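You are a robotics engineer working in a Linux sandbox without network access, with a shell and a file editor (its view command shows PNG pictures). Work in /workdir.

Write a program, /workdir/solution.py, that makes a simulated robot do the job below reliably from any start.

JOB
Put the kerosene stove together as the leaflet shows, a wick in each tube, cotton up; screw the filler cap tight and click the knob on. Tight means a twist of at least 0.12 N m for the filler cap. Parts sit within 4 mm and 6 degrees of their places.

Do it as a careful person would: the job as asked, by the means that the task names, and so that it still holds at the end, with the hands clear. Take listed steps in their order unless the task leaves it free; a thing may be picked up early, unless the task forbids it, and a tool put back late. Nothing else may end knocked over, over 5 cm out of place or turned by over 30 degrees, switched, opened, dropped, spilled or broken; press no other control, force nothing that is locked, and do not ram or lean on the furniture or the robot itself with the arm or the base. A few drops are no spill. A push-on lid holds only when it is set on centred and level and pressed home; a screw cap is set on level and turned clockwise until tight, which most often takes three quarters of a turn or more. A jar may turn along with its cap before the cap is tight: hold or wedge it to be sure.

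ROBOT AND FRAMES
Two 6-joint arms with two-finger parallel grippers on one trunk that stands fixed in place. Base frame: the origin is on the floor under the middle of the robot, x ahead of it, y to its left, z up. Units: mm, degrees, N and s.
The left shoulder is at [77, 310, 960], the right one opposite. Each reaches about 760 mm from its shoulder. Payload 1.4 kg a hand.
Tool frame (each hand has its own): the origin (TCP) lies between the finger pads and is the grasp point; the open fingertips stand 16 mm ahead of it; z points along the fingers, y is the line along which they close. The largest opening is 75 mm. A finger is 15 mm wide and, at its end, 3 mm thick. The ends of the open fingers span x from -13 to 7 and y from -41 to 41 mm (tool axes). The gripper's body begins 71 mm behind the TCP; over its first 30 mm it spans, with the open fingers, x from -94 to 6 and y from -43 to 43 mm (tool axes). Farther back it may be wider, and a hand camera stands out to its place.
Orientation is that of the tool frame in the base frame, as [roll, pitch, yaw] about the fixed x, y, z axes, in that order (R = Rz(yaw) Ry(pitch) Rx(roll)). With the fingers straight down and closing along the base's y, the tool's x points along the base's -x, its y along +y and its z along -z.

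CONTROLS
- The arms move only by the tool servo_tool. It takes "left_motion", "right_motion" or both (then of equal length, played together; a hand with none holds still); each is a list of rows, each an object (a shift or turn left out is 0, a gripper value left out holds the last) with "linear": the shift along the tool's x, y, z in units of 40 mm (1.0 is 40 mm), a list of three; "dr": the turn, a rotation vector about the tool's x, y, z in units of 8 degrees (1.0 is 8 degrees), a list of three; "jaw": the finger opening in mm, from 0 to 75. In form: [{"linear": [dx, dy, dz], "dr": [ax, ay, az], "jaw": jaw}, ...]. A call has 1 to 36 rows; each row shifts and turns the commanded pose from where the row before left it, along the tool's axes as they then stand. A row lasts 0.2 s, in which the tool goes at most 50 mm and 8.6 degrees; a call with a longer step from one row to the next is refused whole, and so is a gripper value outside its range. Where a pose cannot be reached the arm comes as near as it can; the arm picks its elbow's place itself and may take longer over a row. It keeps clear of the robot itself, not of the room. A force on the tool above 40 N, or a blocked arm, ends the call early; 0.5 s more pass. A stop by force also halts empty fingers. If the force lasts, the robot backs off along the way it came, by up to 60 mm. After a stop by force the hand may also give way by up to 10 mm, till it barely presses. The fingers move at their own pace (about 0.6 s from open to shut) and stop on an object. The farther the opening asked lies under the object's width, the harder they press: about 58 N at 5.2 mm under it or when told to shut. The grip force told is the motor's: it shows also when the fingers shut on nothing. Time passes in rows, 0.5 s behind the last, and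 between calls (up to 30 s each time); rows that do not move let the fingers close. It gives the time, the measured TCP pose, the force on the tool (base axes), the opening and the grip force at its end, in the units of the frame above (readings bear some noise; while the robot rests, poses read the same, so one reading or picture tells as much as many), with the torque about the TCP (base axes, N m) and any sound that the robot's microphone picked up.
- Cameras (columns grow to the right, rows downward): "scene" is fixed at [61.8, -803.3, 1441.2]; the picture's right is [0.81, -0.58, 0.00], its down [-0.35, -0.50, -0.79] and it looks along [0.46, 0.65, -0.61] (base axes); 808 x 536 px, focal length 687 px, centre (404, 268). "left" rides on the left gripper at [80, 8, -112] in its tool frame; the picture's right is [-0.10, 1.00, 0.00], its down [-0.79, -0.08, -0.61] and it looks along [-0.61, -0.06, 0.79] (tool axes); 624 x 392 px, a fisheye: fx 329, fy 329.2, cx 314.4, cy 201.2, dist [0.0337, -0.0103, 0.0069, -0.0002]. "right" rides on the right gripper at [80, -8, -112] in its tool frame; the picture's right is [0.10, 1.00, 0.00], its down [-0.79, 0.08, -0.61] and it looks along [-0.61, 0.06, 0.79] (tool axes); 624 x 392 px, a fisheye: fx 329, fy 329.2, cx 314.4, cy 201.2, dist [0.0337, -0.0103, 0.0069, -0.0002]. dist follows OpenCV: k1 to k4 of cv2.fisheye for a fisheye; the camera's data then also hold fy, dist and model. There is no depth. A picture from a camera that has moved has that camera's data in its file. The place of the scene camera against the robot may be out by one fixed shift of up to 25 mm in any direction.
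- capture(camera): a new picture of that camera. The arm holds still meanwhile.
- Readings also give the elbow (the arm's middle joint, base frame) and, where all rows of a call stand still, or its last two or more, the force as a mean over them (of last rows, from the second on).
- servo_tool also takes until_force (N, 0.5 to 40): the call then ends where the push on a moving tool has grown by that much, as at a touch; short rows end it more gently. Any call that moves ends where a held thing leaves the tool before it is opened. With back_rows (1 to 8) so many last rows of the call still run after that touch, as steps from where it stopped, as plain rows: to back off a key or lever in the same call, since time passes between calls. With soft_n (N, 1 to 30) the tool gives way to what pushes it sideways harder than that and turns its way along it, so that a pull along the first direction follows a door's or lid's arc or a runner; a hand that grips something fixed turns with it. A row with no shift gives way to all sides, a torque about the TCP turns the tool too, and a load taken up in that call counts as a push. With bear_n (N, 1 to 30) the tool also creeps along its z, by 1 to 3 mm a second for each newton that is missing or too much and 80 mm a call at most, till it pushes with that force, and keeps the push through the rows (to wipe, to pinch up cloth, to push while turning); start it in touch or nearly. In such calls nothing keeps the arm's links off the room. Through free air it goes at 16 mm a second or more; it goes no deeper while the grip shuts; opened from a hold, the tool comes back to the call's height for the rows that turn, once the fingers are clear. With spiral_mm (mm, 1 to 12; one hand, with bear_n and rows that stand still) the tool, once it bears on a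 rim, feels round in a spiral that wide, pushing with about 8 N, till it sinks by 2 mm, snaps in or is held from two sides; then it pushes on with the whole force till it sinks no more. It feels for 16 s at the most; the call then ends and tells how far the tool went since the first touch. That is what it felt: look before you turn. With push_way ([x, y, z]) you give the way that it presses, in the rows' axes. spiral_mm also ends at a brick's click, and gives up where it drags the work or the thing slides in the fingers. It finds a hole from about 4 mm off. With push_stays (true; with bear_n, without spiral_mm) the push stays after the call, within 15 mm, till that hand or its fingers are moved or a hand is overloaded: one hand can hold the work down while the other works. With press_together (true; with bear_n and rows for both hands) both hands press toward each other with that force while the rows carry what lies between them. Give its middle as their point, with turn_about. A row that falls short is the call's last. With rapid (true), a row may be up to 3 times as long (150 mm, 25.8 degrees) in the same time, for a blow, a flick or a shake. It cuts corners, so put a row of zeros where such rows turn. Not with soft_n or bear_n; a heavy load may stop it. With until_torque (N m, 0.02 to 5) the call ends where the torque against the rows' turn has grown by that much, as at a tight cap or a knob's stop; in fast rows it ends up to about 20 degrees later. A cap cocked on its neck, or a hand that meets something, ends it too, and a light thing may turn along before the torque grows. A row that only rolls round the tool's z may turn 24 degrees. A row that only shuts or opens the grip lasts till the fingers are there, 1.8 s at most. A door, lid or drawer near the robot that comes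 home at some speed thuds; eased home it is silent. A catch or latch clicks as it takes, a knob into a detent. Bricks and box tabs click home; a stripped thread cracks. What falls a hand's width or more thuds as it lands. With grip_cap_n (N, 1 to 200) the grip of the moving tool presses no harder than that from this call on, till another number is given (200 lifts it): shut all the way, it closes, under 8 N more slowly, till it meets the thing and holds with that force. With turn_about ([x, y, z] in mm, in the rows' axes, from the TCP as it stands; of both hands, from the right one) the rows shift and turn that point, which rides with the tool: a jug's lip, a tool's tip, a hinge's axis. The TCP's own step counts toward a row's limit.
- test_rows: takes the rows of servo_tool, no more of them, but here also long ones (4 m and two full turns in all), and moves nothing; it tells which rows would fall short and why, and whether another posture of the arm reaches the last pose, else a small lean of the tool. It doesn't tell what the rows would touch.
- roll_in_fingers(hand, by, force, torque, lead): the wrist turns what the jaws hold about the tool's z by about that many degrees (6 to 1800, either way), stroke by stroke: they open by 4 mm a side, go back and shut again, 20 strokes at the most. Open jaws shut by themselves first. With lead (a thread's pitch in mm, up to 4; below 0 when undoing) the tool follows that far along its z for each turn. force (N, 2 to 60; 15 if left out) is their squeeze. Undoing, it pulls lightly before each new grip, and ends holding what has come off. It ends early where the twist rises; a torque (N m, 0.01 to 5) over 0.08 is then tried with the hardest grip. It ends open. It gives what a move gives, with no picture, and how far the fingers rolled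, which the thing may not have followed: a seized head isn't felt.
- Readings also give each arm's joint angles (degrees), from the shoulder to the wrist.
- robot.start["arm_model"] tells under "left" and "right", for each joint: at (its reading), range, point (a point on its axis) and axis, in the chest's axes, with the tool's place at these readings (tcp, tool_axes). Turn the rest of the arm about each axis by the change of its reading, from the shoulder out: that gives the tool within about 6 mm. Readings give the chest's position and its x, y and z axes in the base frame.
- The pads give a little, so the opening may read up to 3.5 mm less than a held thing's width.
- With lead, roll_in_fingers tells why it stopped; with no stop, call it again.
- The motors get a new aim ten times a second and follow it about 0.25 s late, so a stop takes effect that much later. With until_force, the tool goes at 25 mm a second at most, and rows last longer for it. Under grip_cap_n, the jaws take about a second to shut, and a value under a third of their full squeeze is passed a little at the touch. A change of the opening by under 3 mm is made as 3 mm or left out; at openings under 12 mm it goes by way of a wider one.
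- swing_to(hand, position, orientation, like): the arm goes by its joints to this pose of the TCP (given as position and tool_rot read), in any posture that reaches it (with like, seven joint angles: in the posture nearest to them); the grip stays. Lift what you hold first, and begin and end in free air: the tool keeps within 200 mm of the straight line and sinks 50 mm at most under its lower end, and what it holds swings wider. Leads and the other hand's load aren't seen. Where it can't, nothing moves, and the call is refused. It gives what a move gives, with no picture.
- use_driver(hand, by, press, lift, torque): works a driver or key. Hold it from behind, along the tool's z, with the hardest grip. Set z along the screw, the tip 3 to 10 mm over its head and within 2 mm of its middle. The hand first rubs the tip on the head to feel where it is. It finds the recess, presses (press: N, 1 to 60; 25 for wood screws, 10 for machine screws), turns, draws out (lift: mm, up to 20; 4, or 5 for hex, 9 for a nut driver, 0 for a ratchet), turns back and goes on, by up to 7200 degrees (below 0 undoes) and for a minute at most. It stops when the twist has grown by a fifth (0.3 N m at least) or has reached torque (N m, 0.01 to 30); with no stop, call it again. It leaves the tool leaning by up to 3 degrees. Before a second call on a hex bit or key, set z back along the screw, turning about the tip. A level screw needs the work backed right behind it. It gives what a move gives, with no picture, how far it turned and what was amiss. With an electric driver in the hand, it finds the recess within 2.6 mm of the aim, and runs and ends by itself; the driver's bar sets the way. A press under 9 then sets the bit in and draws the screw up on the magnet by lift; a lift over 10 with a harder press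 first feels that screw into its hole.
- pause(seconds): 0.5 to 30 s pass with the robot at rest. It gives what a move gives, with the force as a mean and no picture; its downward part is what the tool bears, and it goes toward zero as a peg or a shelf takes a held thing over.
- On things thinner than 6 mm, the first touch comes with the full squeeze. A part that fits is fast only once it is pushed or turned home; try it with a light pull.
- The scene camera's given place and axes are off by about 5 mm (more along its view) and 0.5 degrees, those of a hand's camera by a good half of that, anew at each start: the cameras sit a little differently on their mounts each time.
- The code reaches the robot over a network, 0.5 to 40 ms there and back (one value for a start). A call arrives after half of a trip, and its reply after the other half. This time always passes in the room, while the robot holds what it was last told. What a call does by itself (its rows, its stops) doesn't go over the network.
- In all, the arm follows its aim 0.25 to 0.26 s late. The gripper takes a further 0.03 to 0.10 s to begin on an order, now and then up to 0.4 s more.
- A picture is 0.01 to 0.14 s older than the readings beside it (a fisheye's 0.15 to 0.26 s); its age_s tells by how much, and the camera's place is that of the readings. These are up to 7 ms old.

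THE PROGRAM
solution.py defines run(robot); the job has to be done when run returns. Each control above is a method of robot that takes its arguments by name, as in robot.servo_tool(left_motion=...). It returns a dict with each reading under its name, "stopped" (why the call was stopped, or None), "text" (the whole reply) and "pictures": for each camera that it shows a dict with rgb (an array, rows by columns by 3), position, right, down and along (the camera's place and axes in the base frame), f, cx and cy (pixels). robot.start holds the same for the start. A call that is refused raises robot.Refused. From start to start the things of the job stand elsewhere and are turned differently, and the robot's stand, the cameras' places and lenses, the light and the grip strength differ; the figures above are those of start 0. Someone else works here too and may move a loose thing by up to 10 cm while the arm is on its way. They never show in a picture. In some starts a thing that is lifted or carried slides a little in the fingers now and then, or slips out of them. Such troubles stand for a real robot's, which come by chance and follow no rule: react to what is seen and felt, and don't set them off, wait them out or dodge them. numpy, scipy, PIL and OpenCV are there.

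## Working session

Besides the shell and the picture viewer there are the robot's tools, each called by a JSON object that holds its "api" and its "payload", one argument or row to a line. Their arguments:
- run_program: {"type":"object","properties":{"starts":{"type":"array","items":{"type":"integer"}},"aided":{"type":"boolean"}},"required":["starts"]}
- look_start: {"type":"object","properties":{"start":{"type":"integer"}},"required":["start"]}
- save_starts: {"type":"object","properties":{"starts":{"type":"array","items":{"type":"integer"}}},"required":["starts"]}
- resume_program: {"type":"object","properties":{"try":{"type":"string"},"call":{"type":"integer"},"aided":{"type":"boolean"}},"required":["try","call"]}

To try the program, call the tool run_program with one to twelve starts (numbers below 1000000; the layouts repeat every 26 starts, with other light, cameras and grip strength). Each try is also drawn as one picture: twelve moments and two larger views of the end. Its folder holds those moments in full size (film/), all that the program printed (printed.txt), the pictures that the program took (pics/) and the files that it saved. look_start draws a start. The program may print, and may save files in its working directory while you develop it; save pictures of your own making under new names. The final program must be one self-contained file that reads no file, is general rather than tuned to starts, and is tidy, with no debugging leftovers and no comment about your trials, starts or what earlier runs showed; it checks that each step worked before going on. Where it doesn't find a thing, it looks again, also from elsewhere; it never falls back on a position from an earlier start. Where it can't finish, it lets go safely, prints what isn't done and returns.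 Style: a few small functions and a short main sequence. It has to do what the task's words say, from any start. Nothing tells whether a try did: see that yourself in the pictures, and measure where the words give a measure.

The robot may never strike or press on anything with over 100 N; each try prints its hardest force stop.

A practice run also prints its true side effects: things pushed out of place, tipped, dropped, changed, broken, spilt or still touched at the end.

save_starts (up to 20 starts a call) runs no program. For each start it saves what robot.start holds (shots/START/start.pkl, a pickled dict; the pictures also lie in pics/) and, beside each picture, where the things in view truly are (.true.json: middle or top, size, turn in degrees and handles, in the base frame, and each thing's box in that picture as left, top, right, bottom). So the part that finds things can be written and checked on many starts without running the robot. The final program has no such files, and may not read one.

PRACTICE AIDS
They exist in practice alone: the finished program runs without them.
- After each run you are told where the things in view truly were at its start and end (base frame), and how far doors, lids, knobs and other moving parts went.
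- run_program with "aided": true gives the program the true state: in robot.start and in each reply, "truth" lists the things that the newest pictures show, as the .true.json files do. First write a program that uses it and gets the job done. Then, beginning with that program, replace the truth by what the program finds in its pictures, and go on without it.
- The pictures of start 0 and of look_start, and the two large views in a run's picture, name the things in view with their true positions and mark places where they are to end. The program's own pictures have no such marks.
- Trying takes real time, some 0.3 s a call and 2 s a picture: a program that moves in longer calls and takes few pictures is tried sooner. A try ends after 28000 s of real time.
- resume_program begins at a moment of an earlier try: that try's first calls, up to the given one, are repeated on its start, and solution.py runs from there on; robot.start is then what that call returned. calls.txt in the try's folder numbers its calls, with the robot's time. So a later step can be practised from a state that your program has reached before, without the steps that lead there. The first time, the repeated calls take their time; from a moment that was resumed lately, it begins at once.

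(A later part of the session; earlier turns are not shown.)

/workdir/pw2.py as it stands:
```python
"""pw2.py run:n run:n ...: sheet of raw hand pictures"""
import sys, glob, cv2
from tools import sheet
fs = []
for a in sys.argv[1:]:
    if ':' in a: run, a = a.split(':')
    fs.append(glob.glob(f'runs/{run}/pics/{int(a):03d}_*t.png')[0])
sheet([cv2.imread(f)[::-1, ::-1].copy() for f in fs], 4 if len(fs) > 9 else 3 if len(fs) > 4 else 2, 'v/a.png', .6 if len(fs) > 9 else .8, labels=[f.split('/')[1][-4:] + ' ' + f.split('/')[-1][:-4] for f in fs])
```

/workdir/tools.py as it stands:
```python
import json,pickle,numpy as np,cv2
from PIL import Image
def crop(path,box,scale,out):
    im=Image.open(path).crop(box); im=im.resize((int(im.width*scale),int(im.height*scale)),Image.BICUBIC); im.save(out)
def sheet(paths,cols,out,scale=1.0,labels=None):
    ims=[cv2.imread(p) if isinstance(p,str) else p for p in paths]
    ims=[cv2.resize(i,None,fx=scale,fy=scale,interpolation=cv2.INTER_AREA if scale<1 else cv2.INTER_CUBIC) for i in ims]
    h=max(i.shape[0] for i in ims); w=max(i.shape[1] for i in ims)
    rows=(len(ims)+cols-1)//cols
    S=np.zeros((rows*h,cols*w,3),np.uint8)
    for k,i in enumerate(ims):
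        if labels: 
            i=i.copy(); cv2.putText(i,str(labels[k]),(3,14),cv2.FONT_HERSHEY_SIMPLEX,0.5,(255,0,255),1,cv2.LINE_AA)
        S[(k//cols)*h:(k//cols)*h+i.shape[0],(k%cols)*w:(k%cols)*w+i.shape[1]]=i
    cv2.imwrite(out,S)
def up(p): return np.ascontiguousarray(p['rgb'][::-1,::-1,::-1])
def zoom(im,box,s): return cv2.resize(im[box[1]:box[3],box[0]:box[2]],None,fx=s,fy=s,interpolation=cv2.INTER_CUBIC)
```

View /workdir/v/wicks049.png

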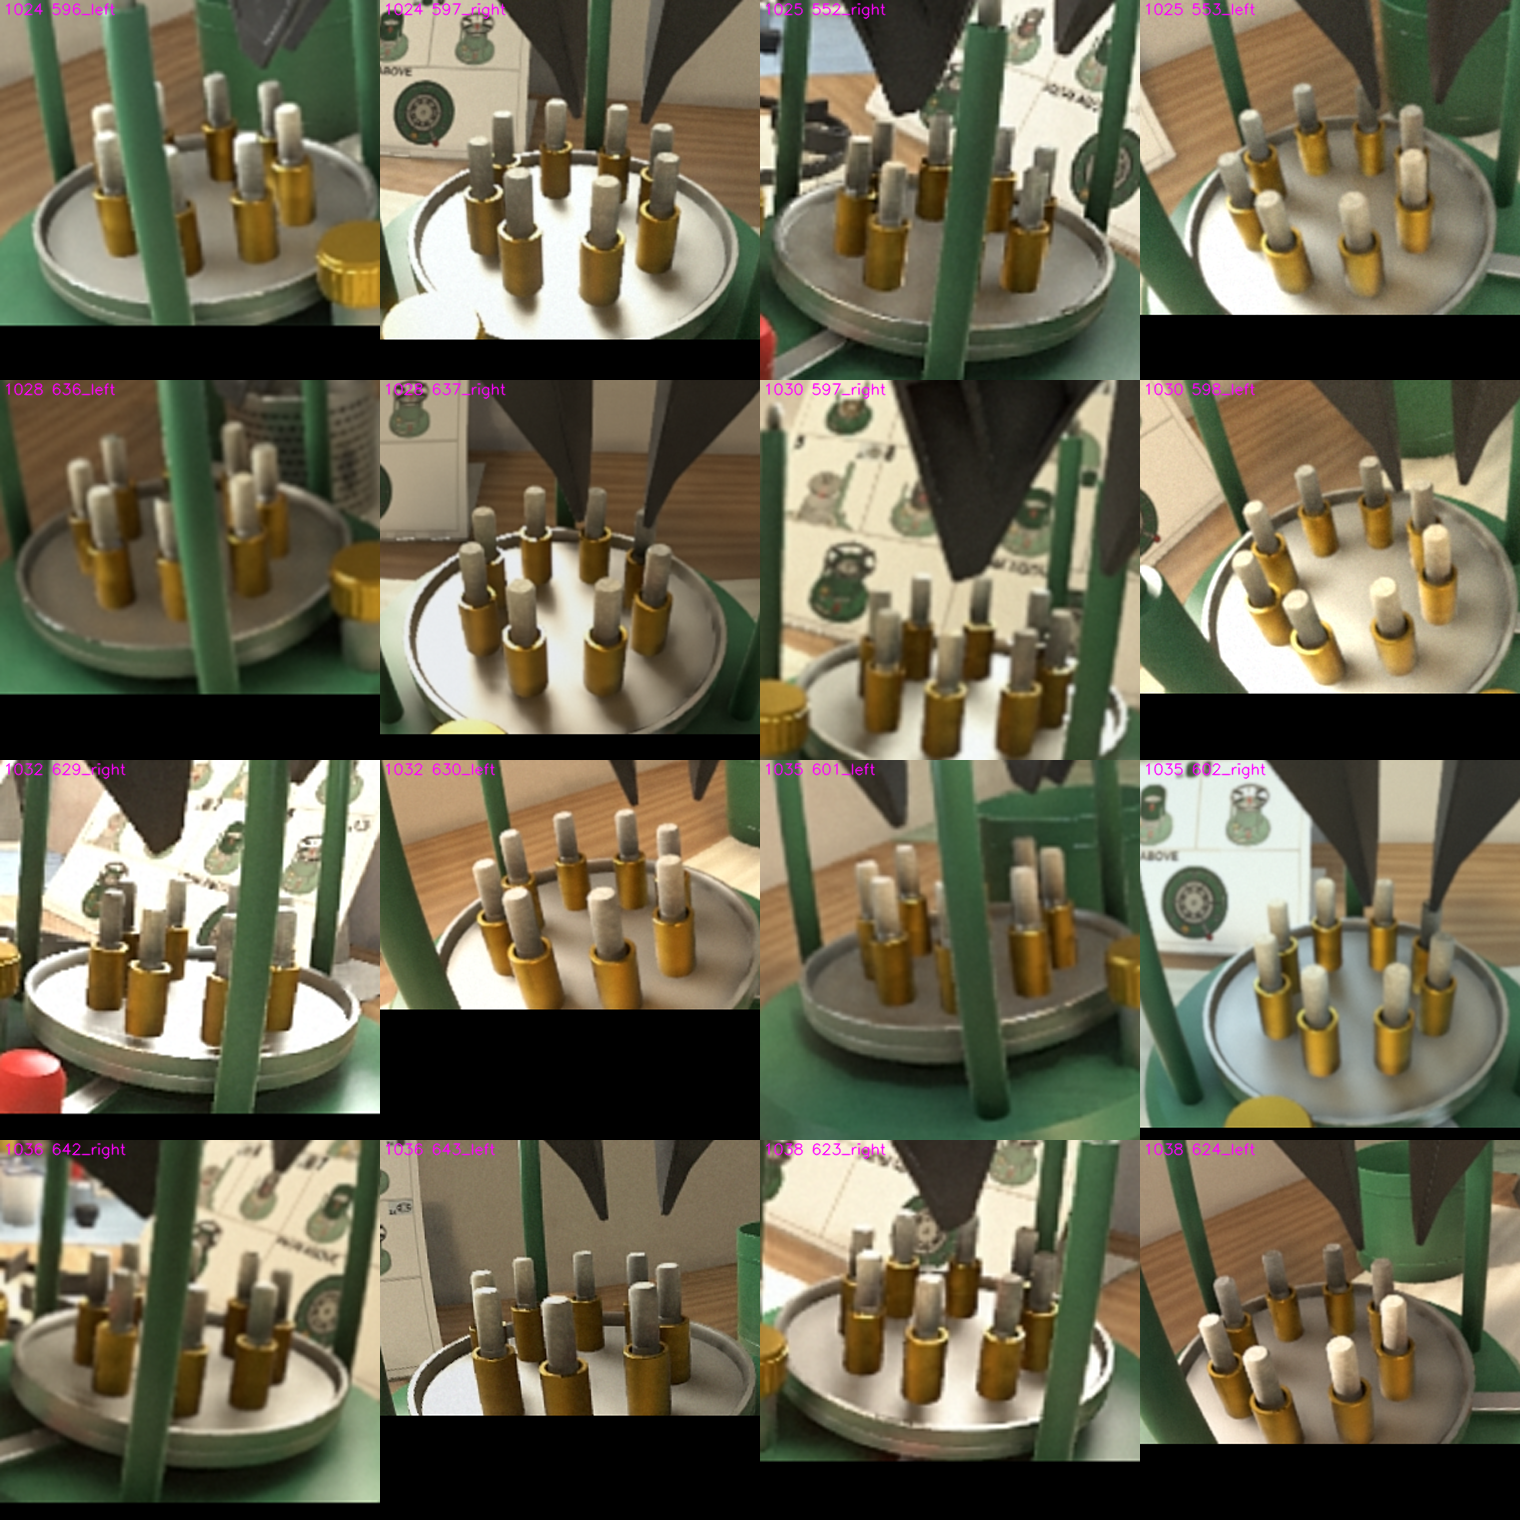

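View /workdir/runs/049_start1035/film.png

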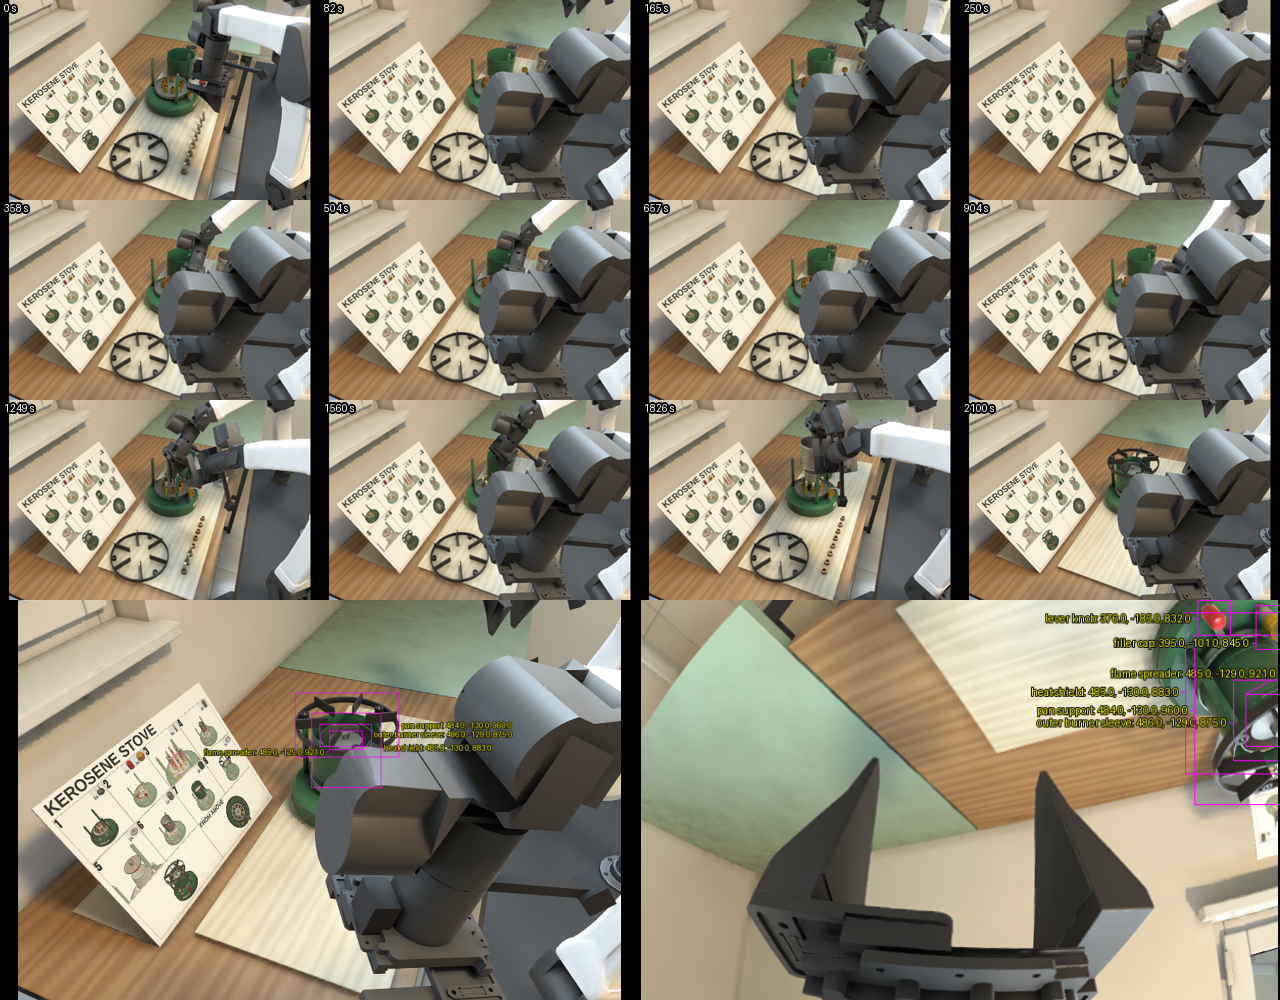

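```bash
cd /workdir && python3 pw2.py 049_start1035:688 692 737 828 && cmp solution.py runs/049_start1038/solution.py && cmp solution.py runs/048_start1016/solution.py && echo "same file as tested"; grep -n -i "truth\|open(\|pickle\|json\|trial\|start [0-9]" solution.py; awk 'length > 120' solution.py | wc -l
```

```text
same file as tested
0
```

View /workdir/v/a.png

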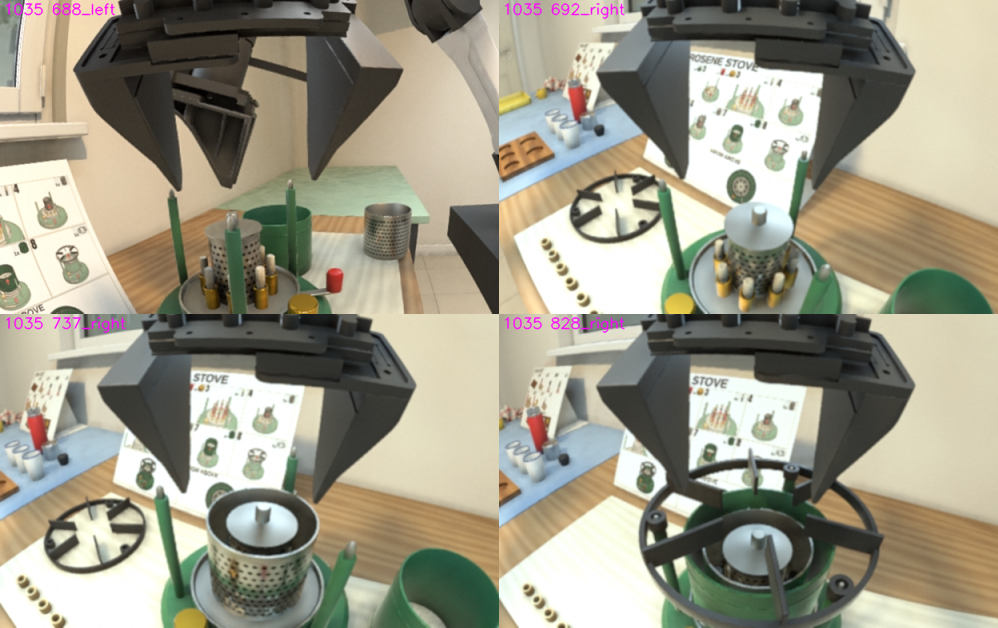

